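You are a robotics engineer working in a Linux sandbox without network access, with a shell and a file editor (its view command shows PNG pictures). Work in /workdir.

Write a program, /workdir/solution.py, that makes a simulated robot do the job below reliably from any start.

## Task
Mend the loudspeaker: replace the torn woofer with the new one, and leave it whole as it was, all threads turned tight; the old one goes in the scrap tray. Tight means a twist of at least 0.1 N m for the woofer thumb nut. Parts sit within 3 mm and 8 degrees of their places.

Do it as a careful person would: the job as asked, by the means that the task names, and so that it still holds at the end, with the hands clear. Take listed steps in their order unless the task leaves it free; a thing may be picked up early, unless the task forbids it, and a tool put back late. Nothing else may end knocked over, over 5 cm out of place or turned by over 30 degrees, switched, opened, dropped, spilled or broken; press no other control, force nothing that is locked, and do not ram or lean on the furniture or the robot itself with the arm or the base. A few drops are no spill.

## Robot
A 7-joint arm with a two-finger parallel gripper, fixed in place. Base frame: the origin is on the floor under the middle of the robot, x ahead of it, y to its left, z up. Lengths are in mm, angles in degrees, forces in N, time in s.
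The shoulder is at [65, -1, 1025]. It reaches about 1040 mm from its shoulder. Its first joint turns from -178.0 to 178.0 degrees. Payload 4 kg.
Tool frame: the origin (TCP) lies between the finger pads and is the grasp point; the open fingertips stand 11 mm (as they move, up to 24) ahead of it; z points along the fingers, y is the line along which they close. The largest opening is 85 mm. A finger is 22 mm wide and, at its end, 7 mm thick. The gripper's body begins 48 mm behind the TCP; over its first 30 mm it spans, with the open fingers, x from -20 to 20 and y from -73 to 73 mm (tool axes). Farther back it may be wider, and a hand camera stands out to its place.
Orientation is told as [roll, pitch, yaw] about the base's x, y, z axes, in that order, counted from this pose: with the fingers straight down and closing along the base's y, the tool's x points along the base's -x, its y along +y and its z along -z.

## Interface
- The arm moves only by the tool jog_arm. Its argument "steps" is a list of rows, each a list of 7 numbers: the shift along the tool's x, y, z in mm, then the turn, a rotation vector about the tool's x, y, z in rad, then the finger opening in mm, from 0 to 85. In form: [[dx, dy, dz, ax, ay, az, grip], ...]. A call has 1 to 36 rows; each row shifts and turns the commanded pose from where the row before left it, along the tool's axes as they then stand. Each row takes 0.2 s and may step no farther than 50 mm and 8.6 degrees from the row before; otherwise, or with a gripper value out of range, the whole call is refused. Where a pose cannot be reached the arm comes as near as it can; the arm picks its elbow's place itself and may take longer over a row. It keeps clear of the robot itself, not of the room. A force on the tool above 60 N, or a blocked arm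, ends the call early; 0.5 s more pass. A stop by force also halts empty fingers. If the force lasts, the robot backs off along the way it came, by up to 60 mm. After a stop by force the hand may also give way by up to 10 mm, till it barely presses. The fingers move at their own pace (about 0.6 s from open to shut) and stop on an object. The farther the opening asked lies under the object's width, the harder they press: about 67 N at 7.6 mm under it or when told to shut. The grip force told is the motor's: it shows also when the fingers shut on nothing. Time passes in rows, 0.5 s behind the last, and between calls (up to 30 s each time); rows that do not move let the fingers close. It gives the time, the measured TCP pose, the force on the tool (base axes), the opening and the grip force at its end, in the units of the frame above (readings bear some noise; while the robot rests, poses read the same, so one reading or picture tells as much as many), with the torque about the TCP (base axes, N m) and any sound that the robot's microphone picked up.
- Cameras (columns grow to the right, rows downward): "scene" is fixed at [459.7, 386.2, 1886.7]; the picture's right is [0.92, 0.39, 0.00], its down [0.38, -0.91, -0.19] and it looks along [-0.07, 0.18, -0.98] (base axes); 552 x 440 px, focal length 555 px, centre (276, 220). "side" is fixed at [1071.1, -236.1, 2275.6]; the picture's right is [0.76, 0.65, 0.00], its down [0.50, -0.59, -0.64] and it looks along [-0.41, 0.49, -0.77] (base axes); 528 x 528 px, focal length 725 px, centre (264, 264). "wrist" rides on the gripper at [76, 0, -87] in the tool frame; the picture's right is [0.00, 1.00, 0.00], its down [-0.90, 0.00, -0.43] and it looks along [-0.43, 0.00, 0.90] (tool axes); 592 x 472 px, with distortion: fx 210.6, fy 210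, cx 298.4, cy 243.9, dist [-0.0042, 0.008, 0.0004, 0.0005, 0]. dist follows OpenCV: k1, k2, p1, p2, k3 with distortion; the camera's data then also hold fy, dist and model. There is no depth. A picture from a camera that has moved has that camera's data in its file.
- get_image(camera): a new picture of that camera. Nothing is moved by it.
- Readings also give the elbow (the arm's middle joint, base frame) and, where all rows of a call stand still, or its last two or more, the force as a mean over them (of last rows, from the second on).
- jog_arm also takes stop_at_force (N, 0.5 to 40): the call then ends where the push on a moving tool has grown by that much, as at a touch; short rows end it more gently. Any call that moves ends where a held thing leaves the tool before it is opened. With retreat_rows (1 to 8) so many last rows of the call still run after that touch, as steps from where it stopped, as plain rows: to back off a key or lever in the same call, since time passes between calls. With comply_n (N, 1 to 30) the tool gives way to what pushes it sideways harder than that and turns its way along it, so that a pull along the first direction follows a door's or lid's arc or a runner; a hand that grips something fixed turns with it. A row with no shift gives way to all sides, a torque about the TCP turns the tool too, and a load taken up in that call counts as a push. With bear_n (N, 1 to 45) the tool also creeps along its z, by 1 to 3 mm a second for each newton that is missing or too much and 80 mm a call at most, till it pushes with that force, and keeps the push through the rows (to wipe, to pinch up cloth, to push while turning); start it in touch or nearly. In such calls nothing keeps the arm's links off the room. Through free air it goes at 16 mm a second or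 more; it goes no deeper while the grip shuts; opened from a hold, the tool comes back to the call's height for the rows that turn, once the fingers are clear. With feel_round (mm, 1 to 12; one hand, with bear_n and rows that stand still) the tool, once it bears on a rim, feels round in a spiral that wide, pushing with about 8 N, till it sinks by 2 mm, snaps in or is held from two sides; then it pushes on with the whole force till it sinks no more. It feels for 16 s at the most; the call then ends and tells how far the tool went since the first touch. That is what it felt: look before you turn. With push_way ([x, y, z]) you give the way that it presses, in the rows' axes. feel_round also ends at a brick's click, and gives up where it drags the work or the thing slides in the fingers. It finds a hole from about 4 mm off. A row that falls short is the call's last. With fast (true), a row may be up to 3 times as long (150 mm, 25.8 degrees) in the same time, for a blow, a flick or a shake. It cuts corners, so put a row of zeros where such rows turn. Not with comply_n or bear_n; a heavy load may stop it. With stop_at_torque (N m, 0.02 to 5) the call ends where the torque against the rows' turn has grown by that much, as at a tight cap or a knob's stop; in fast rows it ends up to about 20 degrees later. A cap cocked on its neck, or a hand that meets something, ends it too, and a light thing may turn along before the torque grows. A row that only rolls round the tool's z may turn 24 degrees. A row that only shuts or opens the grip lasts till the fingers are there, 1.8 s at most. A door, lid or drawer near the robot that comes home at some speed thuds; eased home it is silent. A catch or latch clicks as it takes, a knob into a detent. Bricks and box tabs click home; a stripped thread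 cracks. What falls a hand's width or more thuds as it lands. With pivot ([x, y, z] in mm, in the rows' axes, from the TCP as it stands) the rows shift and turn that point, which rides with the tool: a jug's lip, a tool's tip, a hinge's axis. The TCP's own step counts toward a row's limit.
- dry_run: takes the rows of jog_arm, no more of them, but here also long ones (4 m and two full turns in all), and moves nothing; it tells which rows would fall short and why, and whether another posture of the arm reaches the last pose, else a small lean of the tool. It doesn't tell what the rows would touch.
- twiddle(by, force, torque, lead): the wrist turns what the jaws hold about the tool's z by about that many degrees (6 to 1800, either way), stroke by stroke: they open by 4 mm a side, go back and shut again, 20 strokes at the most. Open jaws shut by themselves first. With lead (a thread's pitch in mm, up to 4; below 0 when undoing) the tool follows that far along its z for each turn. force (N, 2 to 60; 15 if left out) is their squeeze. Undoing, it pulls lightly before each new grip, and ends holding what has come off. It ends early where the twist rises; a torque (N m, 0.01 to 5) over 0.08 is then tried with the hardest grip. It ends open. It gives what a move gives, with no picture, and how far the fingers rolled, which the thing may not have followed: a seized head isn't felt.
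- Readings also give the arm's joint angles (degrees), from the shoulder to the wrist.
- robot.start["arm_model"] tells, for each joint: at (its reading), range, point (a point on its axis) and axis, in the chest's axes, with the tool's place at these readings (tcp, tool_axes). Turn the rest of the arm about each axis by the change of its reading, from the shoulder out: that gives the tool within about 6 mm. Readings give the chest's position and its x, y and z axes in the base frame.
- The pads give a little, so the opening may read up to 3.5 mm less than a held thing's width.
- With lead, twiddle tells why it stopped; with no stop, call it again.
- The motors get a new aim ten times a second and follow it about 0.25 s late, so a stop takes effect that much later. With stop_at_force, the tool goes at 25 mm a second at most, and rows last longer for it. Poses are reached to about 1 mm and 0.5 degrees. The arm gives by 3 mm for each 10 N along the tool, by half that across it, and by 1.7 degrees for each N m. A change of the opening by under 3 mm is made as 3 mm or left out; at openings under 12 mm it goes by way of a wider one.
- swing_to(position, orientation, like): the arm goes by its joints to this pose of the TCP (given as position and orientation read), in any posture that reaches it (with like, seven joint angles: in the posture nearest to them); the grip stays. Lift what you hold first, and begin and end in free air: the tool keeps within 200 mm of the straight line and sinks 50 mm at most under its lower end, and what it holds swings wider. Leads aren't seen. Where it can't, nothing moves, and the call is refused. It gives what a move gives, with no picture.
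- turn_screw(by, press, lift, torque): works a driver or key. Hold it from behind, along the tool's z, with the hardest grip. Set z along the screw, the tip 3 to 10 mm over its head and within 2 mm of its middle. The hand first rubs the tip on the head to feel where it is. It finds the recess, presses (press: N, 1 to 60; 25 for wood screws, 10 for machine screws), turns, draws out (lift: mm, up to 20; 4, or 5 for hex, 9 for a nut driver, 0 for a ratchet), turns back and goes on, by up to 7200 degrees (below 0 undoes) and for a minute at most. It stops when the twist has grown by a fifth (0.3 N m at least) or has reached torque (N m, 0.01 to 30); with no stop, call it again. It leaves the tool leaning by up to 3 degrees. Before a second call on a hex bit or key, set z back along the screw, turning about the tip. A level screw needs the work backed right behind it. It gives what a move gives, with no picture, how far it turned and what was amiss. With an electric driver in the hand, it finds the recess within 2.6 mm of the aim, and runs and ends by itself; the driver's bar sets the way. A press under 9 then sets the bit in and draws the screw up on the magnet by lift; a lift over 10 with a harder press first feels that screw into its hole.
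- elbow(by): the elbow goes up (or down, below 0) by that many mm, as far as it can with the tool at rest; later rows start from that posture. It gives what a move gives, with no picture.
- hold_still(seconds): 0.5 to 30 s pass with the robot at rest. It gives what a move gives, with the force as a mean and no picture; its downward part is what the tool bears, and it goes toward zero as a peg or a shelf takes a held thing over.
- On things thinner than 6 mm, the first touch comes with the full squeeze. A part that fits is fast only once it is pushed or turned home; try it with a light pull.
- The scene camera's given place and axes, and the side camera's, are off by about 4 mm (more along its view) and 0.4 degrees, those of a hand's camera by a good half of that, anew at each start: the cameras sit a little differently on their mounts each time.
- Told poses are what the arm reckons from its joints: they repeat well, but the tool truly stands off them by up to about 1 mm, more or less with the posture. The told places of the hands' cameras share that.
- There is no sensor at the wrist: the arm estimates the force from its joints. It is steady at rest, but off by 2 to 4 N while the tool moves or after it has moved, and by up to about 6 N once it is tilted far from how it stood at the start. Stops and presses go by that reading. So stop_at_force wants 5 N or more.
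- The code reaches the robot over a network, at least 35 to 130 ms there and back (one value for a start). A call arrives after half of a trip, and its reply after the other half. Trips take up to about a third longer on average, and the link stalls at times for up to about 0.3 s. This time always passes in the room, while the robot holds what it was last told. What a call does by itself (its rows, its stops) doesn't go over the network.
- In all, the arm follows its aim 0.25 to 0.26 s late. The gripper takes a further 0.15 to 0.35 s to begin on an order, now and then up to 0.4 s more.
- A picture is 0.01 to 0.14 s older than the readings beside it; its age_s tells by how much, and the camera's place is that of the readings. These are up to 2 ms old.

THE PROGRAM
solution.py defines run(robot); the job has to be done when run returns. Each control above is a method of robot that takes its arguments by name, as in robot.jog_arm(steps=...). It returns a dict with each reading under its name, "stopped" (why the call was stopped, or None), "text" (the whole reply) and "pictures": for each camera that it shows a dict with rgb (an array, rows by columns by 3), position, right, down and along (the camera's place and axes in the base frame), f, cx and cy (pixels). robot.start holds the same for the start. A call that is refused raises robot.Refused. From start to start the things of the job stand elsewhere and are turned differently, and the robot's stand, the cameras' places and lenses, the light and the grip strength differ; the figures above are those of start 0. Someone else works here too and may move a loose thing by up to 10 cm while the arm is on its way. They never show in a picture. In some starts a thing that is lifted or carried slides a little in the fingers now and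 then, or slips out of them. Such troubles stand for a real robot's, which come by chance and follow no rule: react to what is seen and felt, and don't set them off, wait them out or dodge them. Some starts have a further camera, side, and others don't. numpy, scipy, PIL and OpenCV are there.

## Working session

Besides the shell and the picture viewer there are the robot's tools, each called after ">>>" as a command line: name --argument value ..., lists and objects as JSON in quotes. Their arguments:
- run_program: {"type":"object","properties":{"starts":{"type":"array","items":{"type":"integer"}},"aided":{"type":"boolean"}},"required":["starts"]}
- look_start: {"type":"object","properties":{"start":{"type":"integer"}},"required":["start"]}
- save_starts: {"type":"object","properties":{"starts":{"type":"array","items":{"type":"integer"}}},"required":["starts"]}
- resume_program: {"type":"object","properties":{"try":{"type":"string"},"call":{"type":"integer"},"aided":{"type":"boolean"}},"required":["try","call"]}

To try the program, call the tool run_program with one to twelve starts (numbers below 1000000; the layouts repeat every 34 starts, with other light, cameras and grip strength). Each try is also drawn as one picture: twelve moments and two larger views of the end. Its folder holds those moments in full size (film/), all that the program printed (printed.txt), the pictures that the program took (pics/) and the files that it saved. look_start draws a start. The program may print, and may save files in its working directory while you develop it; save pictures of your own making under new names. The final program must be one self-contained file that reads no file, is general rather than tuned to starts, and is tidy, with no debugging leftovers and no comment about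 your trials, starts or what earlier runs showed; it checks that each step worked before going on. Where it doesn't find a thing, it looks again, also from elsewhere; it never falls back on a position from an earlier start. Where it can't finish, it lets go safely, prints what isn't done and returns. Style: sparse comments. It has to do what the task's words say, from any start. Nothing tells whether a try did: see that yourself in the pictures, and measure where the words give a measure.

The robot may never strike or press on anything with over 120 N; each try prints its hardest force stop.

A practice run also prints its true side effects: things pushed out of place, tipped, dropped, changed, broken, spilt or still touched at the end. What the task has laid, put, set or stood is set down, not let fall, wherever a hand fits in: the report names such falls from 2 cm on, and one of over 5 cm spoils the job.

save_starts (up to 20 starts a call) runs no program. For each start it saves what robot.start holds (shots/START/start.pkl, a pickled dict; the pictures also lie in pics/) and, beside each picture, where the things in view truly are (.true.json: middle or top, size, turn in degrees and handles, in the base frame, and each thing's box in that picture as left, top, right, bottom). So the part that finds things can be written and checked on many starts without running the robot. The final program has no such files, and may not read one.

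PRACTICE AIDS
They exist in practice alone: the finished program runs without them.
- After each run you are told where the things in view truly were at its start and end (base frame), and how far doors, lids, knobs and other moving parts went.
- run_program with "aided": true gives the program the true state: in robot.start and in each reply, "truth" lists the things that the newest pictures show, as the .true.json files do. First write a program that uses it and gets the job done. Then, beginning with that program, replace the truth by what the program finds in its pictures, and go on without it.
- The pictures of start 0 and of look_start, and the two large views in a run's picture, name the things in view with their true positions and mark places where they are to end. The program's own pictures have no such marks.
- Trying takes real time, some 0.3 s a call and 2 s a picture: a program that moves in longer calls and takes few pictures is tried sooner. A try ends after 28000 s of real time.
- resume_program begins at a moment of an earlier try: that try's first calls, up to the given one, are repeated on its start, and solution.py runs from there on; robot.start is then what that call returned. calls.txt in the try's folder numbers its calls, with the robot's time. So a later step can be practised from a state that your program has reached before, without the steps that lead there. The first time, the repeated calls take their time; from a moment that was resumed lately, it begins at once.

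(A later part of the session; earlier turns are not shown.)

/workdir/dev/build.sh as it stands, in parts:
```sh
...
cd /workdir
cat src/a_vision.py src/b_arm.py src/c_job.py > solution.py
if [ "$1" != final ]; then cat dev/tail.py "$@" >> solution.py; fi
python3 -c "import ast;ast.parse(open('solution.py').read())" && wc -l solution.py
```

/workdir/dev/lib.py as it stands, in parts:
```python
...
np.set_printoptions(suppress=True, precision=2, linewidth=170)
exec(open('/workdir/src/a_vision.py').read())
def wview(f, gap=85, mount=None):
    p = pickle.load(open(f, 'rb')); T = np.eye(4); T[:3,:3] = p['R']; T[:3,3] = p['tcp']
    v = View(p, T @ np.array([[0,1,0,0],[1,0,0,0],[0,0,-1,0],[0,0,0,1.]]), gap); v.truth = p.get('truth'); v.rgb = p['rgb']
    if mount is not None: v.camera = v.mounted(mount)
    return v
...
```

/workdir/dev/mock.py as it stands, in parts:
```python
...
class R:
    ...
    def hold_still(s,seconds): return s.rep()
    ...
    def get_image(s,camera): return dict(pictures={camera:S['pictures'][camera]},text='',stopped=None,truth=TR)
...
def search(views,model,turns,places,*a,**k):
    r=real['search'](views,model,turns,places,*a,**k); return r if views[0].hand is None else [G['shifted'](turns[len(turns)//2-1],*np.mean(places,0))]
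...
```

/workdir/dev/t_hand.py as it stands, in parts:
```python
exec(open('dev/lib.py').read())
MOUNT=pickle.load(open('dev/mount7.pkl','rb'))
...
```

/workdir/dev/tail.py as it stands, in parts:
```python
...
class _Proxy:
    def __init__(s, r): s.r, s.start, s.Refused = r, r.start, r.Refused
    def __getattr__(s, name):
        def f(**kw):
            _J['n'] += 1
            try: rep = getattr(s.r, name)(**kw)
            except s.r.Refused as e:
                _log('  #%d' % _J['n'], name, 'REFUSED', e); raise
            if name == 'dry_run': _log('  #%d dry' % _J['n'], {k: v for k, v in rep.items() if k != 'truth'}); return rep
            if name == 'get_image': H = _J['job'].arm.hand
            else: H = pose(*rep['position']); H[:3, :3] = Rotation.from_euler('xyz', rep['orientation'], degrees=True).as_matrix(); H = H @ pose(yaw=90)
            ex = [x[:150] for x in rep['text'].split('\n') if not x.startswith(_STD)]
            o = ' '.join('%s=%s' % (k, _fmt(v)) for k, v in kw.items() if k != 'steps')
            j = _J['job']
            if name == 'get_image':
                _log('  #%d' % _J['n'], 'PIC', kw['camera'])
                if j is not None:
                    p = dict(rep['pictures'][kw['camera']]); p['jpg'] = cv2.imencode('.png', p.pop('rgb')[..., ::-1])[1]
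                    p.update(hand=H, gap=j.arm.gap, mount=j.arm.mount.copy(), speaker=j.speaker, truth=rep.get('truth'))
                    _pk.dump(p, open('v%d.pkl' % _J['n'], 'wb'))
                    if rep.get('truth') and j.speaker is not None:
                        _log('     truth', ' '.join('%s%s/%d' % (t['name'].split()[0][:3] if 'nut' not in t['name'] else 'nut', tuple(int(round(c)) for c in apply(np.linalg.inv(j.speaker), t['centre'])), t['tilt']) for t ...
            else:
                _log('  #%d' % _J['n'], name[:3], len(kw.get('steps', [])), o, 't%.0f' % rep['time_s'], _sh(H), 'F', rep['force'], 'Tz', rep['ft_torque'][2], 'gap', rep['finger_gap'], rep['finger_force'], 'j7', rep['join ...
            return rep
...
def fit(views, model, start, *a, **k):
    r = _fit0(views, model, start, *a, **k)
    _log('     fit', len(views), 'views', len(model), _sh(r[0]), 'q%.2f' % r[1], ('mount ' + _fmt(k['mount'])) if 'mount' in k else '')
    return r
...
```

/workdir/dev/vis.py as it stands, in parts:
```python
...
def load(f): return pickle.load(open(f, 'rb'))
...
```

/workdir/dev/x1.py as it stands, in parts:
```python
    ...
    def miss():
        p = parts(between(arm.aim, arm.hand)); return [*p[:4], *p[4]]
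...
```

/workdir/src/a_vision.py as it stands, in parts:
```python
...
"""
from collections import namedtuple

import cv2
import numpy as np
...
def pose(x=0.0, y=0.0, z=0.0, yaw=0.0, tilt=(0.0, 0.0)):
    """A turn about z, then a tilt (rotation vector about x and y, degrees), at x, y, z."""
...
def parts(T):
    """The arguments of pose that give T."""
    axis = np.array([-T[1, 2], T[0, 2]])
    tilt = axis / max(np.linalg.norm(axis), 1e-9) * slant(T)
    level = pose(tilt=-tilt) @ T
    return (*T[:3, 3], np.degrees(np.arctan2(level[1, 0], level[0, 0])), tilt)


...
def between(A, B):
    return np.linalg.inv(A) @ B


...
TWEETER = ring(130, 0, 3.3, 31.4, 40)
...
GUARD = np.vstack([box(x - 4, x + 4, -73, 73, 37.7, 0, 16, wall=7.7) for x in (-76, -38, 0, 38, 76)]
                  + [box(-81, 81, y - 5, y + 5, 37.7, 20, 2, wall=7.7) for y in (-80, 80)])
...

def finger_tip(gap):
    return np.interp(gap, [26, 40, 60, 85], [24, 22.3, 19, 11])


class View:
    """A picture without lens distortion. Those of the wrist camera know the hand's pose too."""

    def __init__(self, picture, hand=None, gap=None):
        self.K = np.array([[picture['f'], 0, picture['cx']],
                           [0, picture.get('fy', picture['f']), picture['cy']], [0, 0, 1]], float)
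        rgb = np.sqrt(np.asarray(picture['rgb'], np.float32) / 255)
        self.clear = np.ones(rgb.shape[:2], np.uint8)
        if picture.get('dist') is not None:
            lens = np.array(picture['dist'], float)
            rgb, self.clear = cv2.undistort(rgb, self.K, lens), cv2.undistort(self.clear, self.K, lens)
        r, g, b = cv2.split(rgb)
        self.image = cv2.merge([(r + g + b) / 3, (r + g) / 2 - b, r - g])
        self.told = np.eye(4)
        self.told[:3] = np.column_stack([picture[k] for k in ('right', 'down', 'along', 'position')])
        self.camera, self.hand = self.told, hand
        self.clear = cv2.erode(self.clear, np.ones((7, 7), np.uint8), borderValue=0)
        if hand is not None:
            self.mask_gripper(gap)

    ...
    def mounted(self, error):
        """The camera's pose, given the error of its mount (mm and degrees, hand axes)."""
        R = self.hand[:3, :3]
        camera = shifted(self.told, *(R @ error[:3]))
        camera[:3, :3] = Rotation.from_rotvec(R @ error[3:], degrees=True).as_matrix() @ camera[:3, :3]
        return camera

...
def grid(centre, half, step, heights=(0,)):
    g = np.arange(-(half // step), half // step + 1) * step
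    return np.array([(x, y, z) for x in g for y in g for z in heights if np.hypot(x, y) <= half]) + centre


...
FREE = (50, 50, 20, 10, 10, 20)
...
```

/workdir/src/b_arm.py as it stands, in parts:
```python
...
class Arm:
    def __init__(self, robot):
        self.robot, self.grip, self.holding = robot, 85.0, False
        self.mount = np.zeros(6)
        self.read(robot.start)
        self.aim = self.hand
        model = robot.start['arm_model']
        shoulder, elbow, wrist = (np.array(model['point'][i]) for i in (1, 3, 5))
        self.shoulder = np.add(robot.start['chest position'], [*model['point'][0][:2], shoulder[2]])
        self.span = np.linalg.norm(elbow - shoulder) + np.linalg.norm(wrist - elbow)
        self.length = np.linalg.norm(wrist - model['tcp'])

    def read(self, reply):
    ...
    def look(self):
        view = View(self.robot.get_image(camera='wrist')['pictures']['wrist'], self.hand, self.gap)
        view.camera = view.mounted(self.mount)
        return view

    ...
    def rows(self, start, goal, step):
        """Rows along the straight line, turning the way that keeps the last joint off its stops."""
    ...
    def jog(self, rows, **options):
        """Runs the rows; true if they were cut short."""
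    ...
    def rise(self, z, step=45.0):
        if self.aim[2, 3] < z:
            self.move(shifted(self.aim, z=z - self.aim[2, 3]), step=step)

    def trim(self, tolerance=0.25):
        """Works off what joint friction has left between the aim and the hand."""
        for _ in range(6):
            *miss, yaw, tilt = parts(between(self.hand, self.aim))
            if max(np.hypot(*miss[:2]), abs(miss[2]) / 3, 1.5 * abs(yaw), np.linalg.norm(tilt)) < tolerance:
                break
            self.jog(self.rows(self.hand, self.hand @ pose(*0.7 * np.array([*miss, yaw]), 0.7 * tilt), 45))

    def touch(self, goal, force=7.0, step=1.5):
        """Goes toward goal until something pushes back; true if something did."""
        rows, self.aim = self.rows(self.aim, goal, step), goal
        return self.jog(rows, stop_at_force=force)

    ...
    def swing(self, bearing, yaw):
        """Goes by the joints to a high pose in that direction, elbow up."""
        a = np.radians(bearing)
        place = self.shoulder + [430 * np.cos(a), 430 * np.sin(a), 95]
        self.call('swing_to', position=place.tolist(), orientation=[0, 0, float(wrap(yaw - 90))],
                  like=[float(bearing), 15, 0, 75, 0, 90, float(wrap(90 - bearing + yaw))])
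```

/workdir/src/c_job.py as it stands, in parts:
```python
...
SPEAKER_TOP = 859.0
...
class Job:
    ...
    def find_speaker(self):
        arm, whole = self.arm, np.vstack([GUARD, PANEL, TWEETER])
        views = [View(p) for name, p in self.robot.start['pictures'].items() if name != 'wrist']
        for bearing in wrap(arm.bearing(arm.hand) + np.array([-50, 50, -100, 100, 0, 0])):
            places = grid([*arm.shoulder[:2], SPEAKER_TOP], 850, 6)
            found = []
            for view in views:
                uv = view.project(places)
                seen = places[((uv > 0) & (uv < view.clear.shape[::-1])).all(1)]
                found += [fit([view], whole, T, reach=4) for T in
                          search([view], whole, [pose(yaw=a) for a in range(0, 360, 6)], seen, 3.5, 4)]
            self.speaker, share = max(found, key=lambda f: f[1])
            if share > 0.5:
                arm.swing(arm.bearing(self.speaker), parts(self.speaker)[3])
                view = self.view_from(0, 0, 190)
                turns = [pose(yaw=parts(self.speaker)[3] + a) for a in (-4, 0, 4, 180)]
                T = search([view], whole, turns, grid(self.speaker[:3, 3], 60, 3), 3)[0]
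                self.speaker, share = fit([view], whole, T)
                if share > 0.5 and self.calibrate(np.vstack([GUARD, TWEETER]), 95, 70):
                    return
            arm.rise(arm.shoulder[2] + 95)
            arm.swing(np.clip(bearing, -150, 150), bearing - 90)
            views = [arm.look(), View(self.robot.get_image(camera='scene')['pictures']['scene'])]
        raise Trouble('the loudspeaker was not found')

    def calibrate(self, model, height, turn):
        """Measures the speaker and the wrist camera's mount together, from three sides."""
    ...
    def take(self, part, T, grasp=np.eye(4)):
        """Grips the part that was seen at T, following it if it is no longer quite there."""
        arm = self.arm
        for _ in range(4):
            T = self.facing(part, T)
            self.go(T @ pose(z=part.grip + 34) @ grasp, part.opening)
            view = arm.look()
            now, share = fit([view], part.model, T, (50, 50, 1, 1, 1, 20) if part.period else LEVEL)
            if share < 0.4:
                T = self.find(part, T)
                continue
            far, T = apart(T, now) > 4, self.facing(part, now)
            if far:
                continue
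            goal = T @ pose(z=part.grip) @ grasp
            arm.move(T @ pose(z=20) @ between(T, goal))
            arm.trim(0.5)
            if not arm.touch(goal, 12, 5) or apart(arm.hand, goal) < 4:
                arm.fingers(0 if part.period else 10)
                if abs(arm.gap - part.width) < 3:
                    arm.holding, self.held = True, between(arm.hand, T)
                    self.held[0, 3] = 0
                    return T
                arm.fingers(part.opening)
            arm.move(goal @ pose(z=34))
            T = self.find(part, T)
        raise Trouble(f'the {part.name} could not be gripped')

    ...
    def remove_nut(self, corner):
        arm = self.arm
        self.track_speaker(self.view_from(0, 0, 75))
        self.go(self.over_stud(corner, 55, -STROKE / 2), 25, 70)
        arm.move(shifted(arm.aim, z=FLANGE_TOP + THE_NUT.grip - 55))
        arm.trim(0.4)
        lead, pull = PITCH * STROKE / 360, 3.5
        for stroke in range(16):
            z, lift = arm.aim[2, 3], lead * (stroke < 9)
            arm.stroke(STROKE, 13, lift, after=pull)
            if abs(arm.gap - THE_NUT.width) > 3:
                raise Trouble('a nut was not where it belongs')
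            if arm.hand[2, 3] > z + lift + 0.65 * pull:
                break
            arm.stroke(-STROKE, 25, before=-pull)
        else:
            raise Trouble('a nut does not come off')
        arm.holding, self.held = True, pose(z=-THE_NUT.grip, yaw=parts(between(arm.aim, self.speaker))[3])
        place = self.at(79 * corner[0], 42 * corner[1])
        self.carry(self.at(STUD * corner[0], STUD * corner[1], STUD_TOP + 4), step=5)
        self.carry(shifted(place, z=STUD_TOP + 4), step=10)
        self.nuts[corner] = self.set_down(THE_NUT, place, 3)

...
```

```bash
cd /workdir && grep -E "^X" runs/012_start13/log.txt | cut -c1-170;  grep -E "^X [a-z]" runs/012_start16/log.txt | cut -c1-170
```

```text
X none mean [ 0.96 -0.12 -0.23 -0.2   0.04  0.14 -1.09 -1.   -0.1 ] sd [0.61 0.26 0.46 0.05 0.07 0.07 0.77 0.75 0.58]
X still2 mean [ 0.31 -0.09 -0.18 -0.2   0.1   0.1  -1.36 -1.05 -0.41] sd [0.24 0.27 0.43 0.   0.   0.   0.3  0.9  0.65]
X    [ 0.6  0.  -0.7 -0.2  0.1  0.1 -1.3 -1.  -0.6]
X    [ 0.1 -0.4  0.  -0.2  0.1  0.1 -1.5 -1.3 -1.2]
X    [ 0.2 -0.1 -0.1 -0.2  0.1  0.1 -1.7 -0.7 -0.6]
X    [ 0.6 -0.4  0.3 -0.2  0.1  0.1 -1.1 -1.8 -0.5]
X    [ 0.4  0.2 -0.4 -0.2  0.1  0.1 -1.2  0.3  0.2]
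X    [ 0.5 -0.3 -0.6 -0.2  0.1  0.1 -1.7 -0.1  0.8]
X    [ 0.2 -0.1 -0.5 -0.2  0.1  0.1 -1.6 -2.8 -1.3]
X    [-0.1  0.4  0.6 -0.2  0.1  0.1 -0.8 -1.  -0.1]
X still8 mean [ 0.17  0.1  -0.24 -0.2   0.1   0.1  -1.   -0.2  -0.11] sd [0.26 0.22 0.07 0.   0.   0.   0.53 0.41 1.  ]
X small1 mean [ 0.32 -0.07 -0.33 -0.2   0.1   0.1  -0.79 -0.5  -0.32] sd [0.32 0.24 0.32 0.   0.   0.   0.51 0.82 0.69]
X small.2 mean [ 0.63 -0.04 -0.23 -0.2   0.1   0.1  -0.74 -0.85  0.3 ] sd [0.23 0.17 0.16 0.   0.   0.   0.73 1.07 0.96]
X spiral mean [ 0.1  -0.26 -0.09 -0.2   0.1   0.1  -1.01 -0.46 -0.39] sd [0.62 0.43 0.24 0.   0.   0.   0.65 0.34 0.9 ]
X down8x1 mean [-0.62 -0.67 -0.39 -0.2   0.1   0.1  -0.94 -0.7   0.43] sd [0.2  0.23 0.15 0.   0.   0.   0.34 0.78 0.58]
X down4x.3 mean [-0.73 -0.8  -0.25 -0.2   0.1   0.1  -0.82 -0.69 -0.08] sd [0.21 0.14 0.47 0.   0.   0.   0.46 0.6  0.54]
X steps 0 1 [-0.4 -0.7 -0.9 -0.7 -0.9 -1.2 -0.6 -0.9] [-0.4 -0.4 -0.4 -1.2 -1.2 -1.2 -0.5 -0.5]
X steps 0 -1 [-0.6 -0.4 -0.8 -0.4 -0.1  0.1 -0.4 -0.1] [-0.5 -0.5 -0.9 -0.9 -0.9 -0.9 -0.3 -0.3]
X steps 1 1 [-0.5 -0.8 -1.  -1.3 -0.8 -1.  -1.2 -1.5] [-0.1 -0.1 -0.1 -0.1 -0.8 -0.8 -0.8 -0.8]
X steps 1 -1 [-1.2 -1.  -0.8 -0.5 -1.  -0.8 -0.5 -0.3] [-0.8 -0.8 -0.8 -0.8 -0.2 -0.2 -0.2 -0.2]
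X none mean [ 0.27  0.35  0.15  0.06  0.26  0.06  0.11  0.19 -0.81] sd [0.3  0.35 0.15 0.05 0.07 0.05 1.09 0.95 1.23]
X still2 mean [ 0.26  0.4  -0.19  0.07  0.2   0.   -0.86 -0.85 -1.02] sd [0.28 0.17 0.18 0.04 0.   0.   0.78 0.82 0.67]
X still8 mean [ 0.27  0.52 -0.22  0.1   0.2   0.    0.25 -0.37 -0.98] sd [0.19 0.23 0.22 0.   0.   0.   0.73 0.42 0.74]
X small1 mean [ 0.37  0.6  -0.29  0.09  0.2   0.    0.06 -0.27 -0.3 ] sd [0.3  0.28 0.32 0.03 0.   0.   0.76 1.1  1.46]
X small.2 mean [ 0.31  0.56 -0.12  0.1   0.2   0.   -0.53  0.19 -1.21] sd [0.3  0.39 0.19 0.   0.   0.   0.78 1.1  1.17]
X spiral mean [-0.2   0.11 -0.19  0.1   0.2   0.   -0.19  0.16 -0.77] sd [0.31 0.22 0.18 0.   0.   0.   0.96 0.56 0.6 ]
X down8x1 mean [-0.52 -0.13 -0.09  0.1   0.2   0.    0.04 -0.11  0.56] sd [0.24 0.17 0.22 0.   0.   0.   0.55 0.77 0.66]
X down4x.3 mean [-0.51 -0.37  0.03  0.1   0.2   0.   -0.32 -0.19  0.05] sd [0.18 0.3  0.41 0.   0.   0.   0.76 0.71 1.02]
X steps 0 1 [-0.  -0.4 -0.6 -0.9 -1.1 -1.4 -0.6 -0.9] [-0.4 -0.3 -0.3 -0.3 -0.3 -0.3 -0.1 -0.1]
X steps 0 -1 [-0.6 -0.4 -1.2 -0.9 -0.7 -0.4 -0.2 -1. ] [-0.1 -0.1 -0.2 -0.2 -0.2 -0.2 -0.2 -0.3]
X steps 1 1 [-0.5 -0.7 -0.4 -0.6 -0.9 -0.2 -0.4 -0.7] [-0.9 -0.9 -0.9 -0.9 -0.9 -0.6 -0.6 -0.6]
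X steps 1 -1 [-0.4 -0.2  0.1 -0.6 -0.4 -0.1  0.1  0.4] [-0.6 -0.6 -0.6 -0.6 -0.6 -0.6 -0.6 -0.6]
```

```bash
cd /workdir && rm -rf runs/011_* runs/012_* && python3 - <<'E'
import re
def sub(f,a,b):
    s=open(f).read(); assert a in s,(f,a); open(f,'w').write(s.replace(a,b))
sub('src/a_vision.py','''    def __init__(self, picture, hand=None, gap=None):
''','''    def __init__(self, picture, hand=None, lens=None, gap=None):
''')
sub('src/a_vision.py','''            lens = np.array(picture['dist'], float)
            rgb, self.clear = cv2.undistort(rgb, self.K, lens), cv2.undistort(self.clear, self.K, lens)
''','''            dist = np.array(picture['dist'], float)
            rgb, self.clear = cv2.undistort(rgb, self.K, dist), cv2.undistort(self.clear, self.K, dist)
''')
sub('src/a_vision.py','''        self.told = np.eye(4)
        self.told[:3] = np.column_stack([picture[k] for k in ('right', 'down', 'along', 'position')])
''','''        self.told = camera_pose(picture) if hand is None else hand @ lens
''')
sub('src/a_vision.py','''def finger_tip(gap):''','''def camera_pose(picture):
    return np.vstack([np.column_stack([picture[k] for k in ('right', 'down', 'along', 'position')]), [0, 0, 0, 1]])


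def finger_tip(gap):''')
sub('src/b_arm.py','''        model = robot.start['arm_model']
''','''        self.lens = between(self.hand, camera_pose(robot.start['pictures']['wrist']))
        model = robot.start['arm_model']
''')
sub('src/b_arm.py','''        view = View(self.robot.get_image(camera='wrist')['pictures']['wrist'], self.hand, self.gap)
''','''        self.read(self.robot.hold_still(seconds=0.5))
        view = View(self.robot.get_image(camera='wrist')['pictures']['wrist'], self.hand, self.lens, self.gap)
''')
s=open('src/b_arm.py').read()
old=s[s.index("    def trim("):s.index("    def touch(")]
sub('src/b_arm.py',old,'''    def trim(self, tolerance=0.4):
        """Works off what is left between the aim and the hand, coming to it from above each time."""
        still = [[0, 0, 0, 0, 0, 0, self.grip]] * 2
        self.jog(still)
        for gain in (1.0, 0.7, 0.7, 0.5, 0.5):
            *miss, yaw, tilt = parts(between(self.hand, self.aim))
            if max(np.hypot(*miss[:2]), abs(miss[2]) / 3, 1.5 * abs(yaw), np.linalg.norm(tilt)) < tolerance:
                break
            goal = self.hand @ pose(*gain * np.array([*miss, yaw]), gain * tilt)
            above = goal @ pose(z=2.9)
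            self.jog(self.rows(self.hand, above, 45) + self.rows(above, goal, 1) + still)

''')
s=open('src/c_job.py').read()
old=s[s.index("                T = search([view], whole, turns"):s.index("            views = [arm.look(), View(self")]
sub('src/c_job.py',old,'''                T = search([view], whole, turns, grid(self.speaker[:3, 3], 60, 3), 3)[0]
                T, share = fit([view], whole, T, FREE)
                self.speaker = pose(*T[:2, 3], SPEAKER_TOP, parts(T)[3])
                if share > 0.45 and self.calibrate(np.vstack([GUARD, TWEETER]), 95, 70):
                    return
            arm.rise(arm.shoulder[2] + 95)
            with suppress(self.robot.Refused):
                arm.swing(bearing, bearing - 90)
''')
sub('src/a_vision.py','from collections import namedtuple\n','from collections import namedtuple\nfrom contextlib import suppress\n')
sub('src/c_job.py','arm.trim(0.5)','arm.trim(0.6)')
sub('src/c_job.py','arm.trim(0.4)','arm.trim(0.5)')
sub('dev/tail.py',"p.update(hand=H,","p.update(hand=H, lens=j.arm.lens,")
s=open('dev/lib.py').read()
s=s.replace("v = View(p, T @ np.array([[0,1,0,0],[1,0,0,0],[0,0,-1,0],[0,0,0,1.]]), gap)","H = T @ np.array([[0,1,0,0],[1,0,0,0],[0,0,-1,0],[0,0,0,1.]]); v = View(p, H, between(H, camera_pose(p)), gap)")
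s+='''
def rview(f):
    p = pickle.load(open(f, 'rb')); p['rgb'] = cv2.imdecode(p['jpg'], 1)[..., ::-1].copy()
    v = View(p, p['hand'], p['lens'], p['gap']) if 'dist' in p else View(p)
    if v.hand is not None: v.camera = v.mounted(p['mount'])
    v.truth, v.rgb, v.speaker, v.mount = p['truth'], p['rgb'], p['speaker'], p['mount']
    return v
'''
open('dev/lib.py','w').write(s)
E
dev/build.sh && python3 dev/mock.py
```

```text
812 solution.py
The loudspeaker is mended.
```

>>> run_program --starts '[0,5,13,16]' --aided true

```text
start 0: the program ran to its end; ended at 128 s after 65 calls; force stops 0; side effects: none; picture: runs/013_start0/film.png
truly, at the start (base frame, mm): new woofer middle [-6.0, 606.0, 790.0], turned 73.0 degrees; woofer thumb nut middle [173.0, 533.0, 872.0], turned 0.0 degrees; woofer thumb nut middle [173.0, 637.0, 872.0], turned 0.0 degrees; woofer thumb nut middle [277.0, 533.0, 872.0], turned 0.0 degrees; woofer thumb nut middle [277.0, 637.0, 872.0], turned 0.0 degrees; speaker guard middle [225.0, 585.0, 878.0], turned 0.0 degrees; torn woofer middle [225.0, 585.0, 840.0], turned 0.0 degrees; scrap tray top [530.0, 600.0, 763.0], turned 0.0 degrees; loudspeaker middle [265.0, 585.0, 816.0], turned 0.0 degrees; repair board middle [240.0, 565.0, 754.0], turned 0.0 degrees
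truly, at the end (base frame, mm): new woofer middle [-6.0, 606.0, 790.0], turned 73.0 degrees; woofer thumb nut middle [173.0, 533.0, 875.0], turned 110.0 degrees; woofer thumb nut middle [173.0, 637.0, 872.0], turned 0.0 degrees; woofer thumb nut middle [277.0, 533.0, 872.0], turned 0.0 degrees; woofer thumb nut middle [277.0, 637.0, 872.0], turned 0.0 degrees; speaker guard middle [-203.0, 530.0, 774.0], turned 0.0 degrees; torn woofer middle [225.0, 585.0, 840.0], turned 0.0 degrees; scrap tray top [530.0, 600.0, 763.0], turned 0.0 degrees; loudspeaker middle [265.0, 585.0, 816.0], turned 0.0 degrees; repair board middle [240.0, 565.0, 754.0], turned 0.0 degrees; pencil middle [25.0, 790.0, 753.0], turned 0.0 degrees; pencil middle [1.0, 790.0, 753.0], turned 0.0 degrees; pencil middle [-23.0, 790.0, 753.0], turned 0.0 degrees; pencil middle [-47.0, 790.0, 753.0], turned 0.0 degrees; scrap tray middle [530.0, 600.0, 771.0], turned 0.0 degrees; label cassette middle [-120.0, 770.0, 774.0], turned 0.0 degrees
truly, parts that move: heavy stapler lever turns from 0 (shut) to 32 (open) degrees: -0 at the start, -0 to -0 on the way, -0 at the end; postal scale tare key slides from 0 (shut) to 3 (open) mm: -0 at the start, -0 to -0 on the way, -0 at the end; postal scale power key slides from 0 (shut) to 3 (open) mm: -0 at the start, -0 to -0 on the way, -0 at the end
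Stopped: it slipped out of the fingers. Not done: undoing nut 1, undoing nut 2, undoing nut 3, undoing nut 4, scrapping the old woofer, fitting the new woofer, tightening nut 1, tightening nut 2, tightening nut 3, tightening nut 4, fitting the guard

start 5: the program ran to its end; ended at 145 s after 66 calls; force stops 0; side effects: none; picture: runs/013_start5/film.png
truly, at the start (base frame, mm): new woofer middle [288.0, 409.0, 790.0], turned -151.0 degrees; woofer thumb nut middle [393.0, 219.0, 872.0], turned -45.0 degrees; woofer thumb nut middle [467.0, 293.0, 872.0], turned -45.0 degrees; woofer thumb nut middle [467.0, 146.0, 872.0], turned -45.0 degrees; woofer thumb nut middle [540.0, 219.0, 872.0], turned -45.0 degrees; speaker guard middle [467.0, 219.0, 878.0], turned -45.0 degrees; torn woofer middle [467.0, 219.0, 840.0], turned -45.0 degrees; scrap tray top [693.0, 14.0, 763.0], turned -45.0 degrees; loudspeaker middle [495.0, 191.0, 816.0], turned -45.0 degrees; repair board middle [463.0, 195.0, 754.0], turned -45.0 degrees
truly, at the end (base frame, mm): new woofer middle [288.0, 409.0, 790.0], turned -151.0 degrees; woofer thumb nut middle [393.0, 219.0, 876.0], turned -105.0 degrees; woofer thumb nut middle [467.0, 293.0, 872.0], turned -45.0 degrees; woofer thumb nut middle [467.0, 146.0, 872.0], turned -45.0 degrees; woofer thumb nut middle [540.0, 219.0, 872.0], turned -45.0 degrees; speaker guard middle [106.0, 505.0, 774.0], turned -45.0 degrees; torn woofer middle [467.0, 219.0, 840.0], turned -45.0 degrees; scrap tray top [693.0, 14.0, 763.0], turned -45.0 degrees; loudspeaker middle [495.0, 191.0, 816.0], turned -45.0 degrees; repair board middle [463.0, 195.0, 754.0], turned -45.0 degrees; pencil middle [470.0, 506.0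, 753.0], turned -45.0 degrees; pencil middle [453.0, 523.0, 753.0], turned -45.0 degrees; pencil middle [436.0, 540.0, 753.0], turned -45.0 degrees; pencil middle [419.0, 557.0, 753.0], turned -45.0 degrees; scrap tray middle [693.0, 14.0, 771.0], turned -45.0 degrees; label cassette middle [353.0, 594.0, 774.0], turned -45.0 degrees
truly, parts that move: heavy stapler lever turns from 0 (shut) to 32 (open) degrees: -0 at the start, -0 to -0 on the way, -0 at the end; postal scale pan slides from 0 (shut) to 12 (open) mm: 0.5 at the start, 0.5 to 0.5 on the way, 0.5 at the end
Stopped: it slipped out of the fingers. Not done: undoing nut 1, undoing nut 2, undoing nut 3, undoing nut 4, scrapping the old woofer, fitting the new woofer, tightening nut 1, tightening nut 2, tightening nut 3, tightening nut 4, fitting the guard

start 13: the program ran to its end; ended at 152 s after 69 calls; force stops 0; side effects: none; picture: runs/013_start13/film.png
truly, at the start (base frame, mm): new woofer middle [73.0, 662.0, 790.0], turned -74.0 degrees; woofer thumb nut middle [223.0, 533.0, 872.0], turned 0.0 degrees; woofer thumb nut middle [223.0, 637.0, 872.0], turned 0.0 degrees; woofer thumb nut middle [327.0, 533.0, 872.0], turned 0.0 degrees; woofer thumb nut middle [327.0, 637.0, 872.0], turned 0.0 degrees; speaker guard middle [275.0, 585.0, 878.0], turned 0.0 degrees; torn woofer middle [275.0, 585.0, 840.0], turned 0.0 degrees; scrap tray top [580.0, 600.0, 763.0], turned 0.0 degrees
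truly, at the end (base frame, mm): new woofer middle [73.0, 662.0, 790.0], turned -74.0 degrees; woofer thumb nut middle [223.0, 533.0, 876.0], turned -25.0 degrees; woofer thumb nut middle [223.0, 637.0, 872.0], turned 0.0 degrees; woofer thumb nut middle [327.0, 533.0, 872.0], turned 0.0 degrees; woofer thumb nut middle [327.0, 637.0, 872.0], turned 0.0 degrees; speaker guard middle [-115.0, 532.0, 774.0], turned 0.0 degrees; torn woofer middle [275.0, 585.0, 840.0], turned 0.0 degrees; scrap tray top [580.0, 600.0, 763.0], turned 0.0 degrees; loudspeaker middle [315.0, 585.0, 816.0], turned 0.0 degrees; repair board middle [290.0, 565.0, 754.0], turned 0.0 degrees; pencil middle [75.0, 790.0, 753.0], turned 0.0 degrees; pencil middle [51.0, 790.0, 753.0], turned 0.0 degrees; pencil middle [27.0, 790.0, 753.0], turned 0.0 degrees; pencil middle [3.0, 790.0, 753.0], turned 0.0 degrees; label cassette middle [-70.0, 770.0, 774.0], turned 0.0 degrees; scrap tray middle [580.0, 600.0, 771.0], turned 0.0 degrees
truly, parts that move: heavy stapler lever turns from 0 (shut) to 32 (open) degrees: -0 at the start, -0 to -0 on the way, -0 at the end
Stopped: it slipped out of the fingers. Not done: undoing nut 1, undoing nut 2, undoing nut 3, undoing nut 4, scrapping the old woofer, fitting the new woofer, tightening nut 1, tightening nut 2, tightening nut 3, tightening nut 4, fitting the guard

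start 16: the program ran to its end; ended at 146 s after 68 calls; force stops 0; side effects: none; picture: runs/013_start16/film.png
truly, at the start (base frame, mm): new woofer middle [256.0, 355.0, 790.0], turned 117.0 degrees; woofer thumb nut middle [358.0, 255.0, 872.0], turned -45.0 degrees; woofer thumb nut middle [431.0, 328.0, 872.0], turned -45.0 degrees; woofer thumb nut middle [431.0, 181.0, 872.0], turned -45.0 degrees; woofer thumb nut middle [505.0, 255.0, 872.0], turned -45.0 degrees; speaker guard middle [431.0, 255.0, 878.0], turned -45.0 degrees; torn woofer middle [431.0, 255.0, 840.0], turned -45.0 degrees; scrap tray top [658.0, 50.0, 763.0], turned -45.0 degrees
truly, at the end (base frame, mm): new woofer middle [256.0, 355.0, 790.0], turned 117.0 degrees; woofer thumb nut middle [358.0, 255.0, 876.0], turned -64.0 degrees; woofer thumb nut middle [431.0, 328.0, 872.0], turned -45.0 degrees; woofer thumb nut middle [431.0, 181.0, 872.0], turned -45.0 degrees; woofer thumb nut middle [505.0, 255.0, 872.0], turned -45.0 degrees; speaker guard middle [117.0, 493.0, 774.0], turned -45.0 degrees; torn woofer middle [431.0, 255.0, 840.0], turned -45.0 degrees; scrap tray top [658.0, 50.0, 763.0], turned -45.0 degrees; loudspeaker middle [460.0, 226.0, 816.0], turned -45.0 degrees; repair board middle [428.0, 230.0, 754.0], turned -45.0 degrees; pencil middle [435.0, 541.0, 753.0], turned -45.0 degrees; pencil middle [418.0, 558.0, 753.0], turned -45.0 degrees; pencil middle [401.0, 575.0, 753.0], turned -45.0 degrees; pencil middle [384.0, 592.0, 753.0], turned -45.0 degrees; label cassette middle [318.0, 629.0, 774.0], turned -45.0 degrees; scrap tray middle [658.0, 50.0, 771.0], turned -45.0 degrees
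truly, parts that move: heavy stapler lever turns from 0 (shut) to 32 (open) degrees: -0 at the start, -0 to -0 on the way, -0 at the end; postal scale tare key slides from 0 (shut) to 3 (open) mm: -0 at the start, -0 to -0 on the way, -0 at the end; postal scale power key slides from 0 (shut) to 3 (open) mm: -0 at the start, -0 to -0 on the way, -0 at the end
Stopped: it slipped out of the fingers. Not done: undoing nut 1, undoing nut 2, undoing nut 3, undoing nut 4, scrapping the old woofer, fitting the new woofer, tightening nut 1, tightening nut 2, tightening nut 3, tightening nut 4, fitting the guard
```

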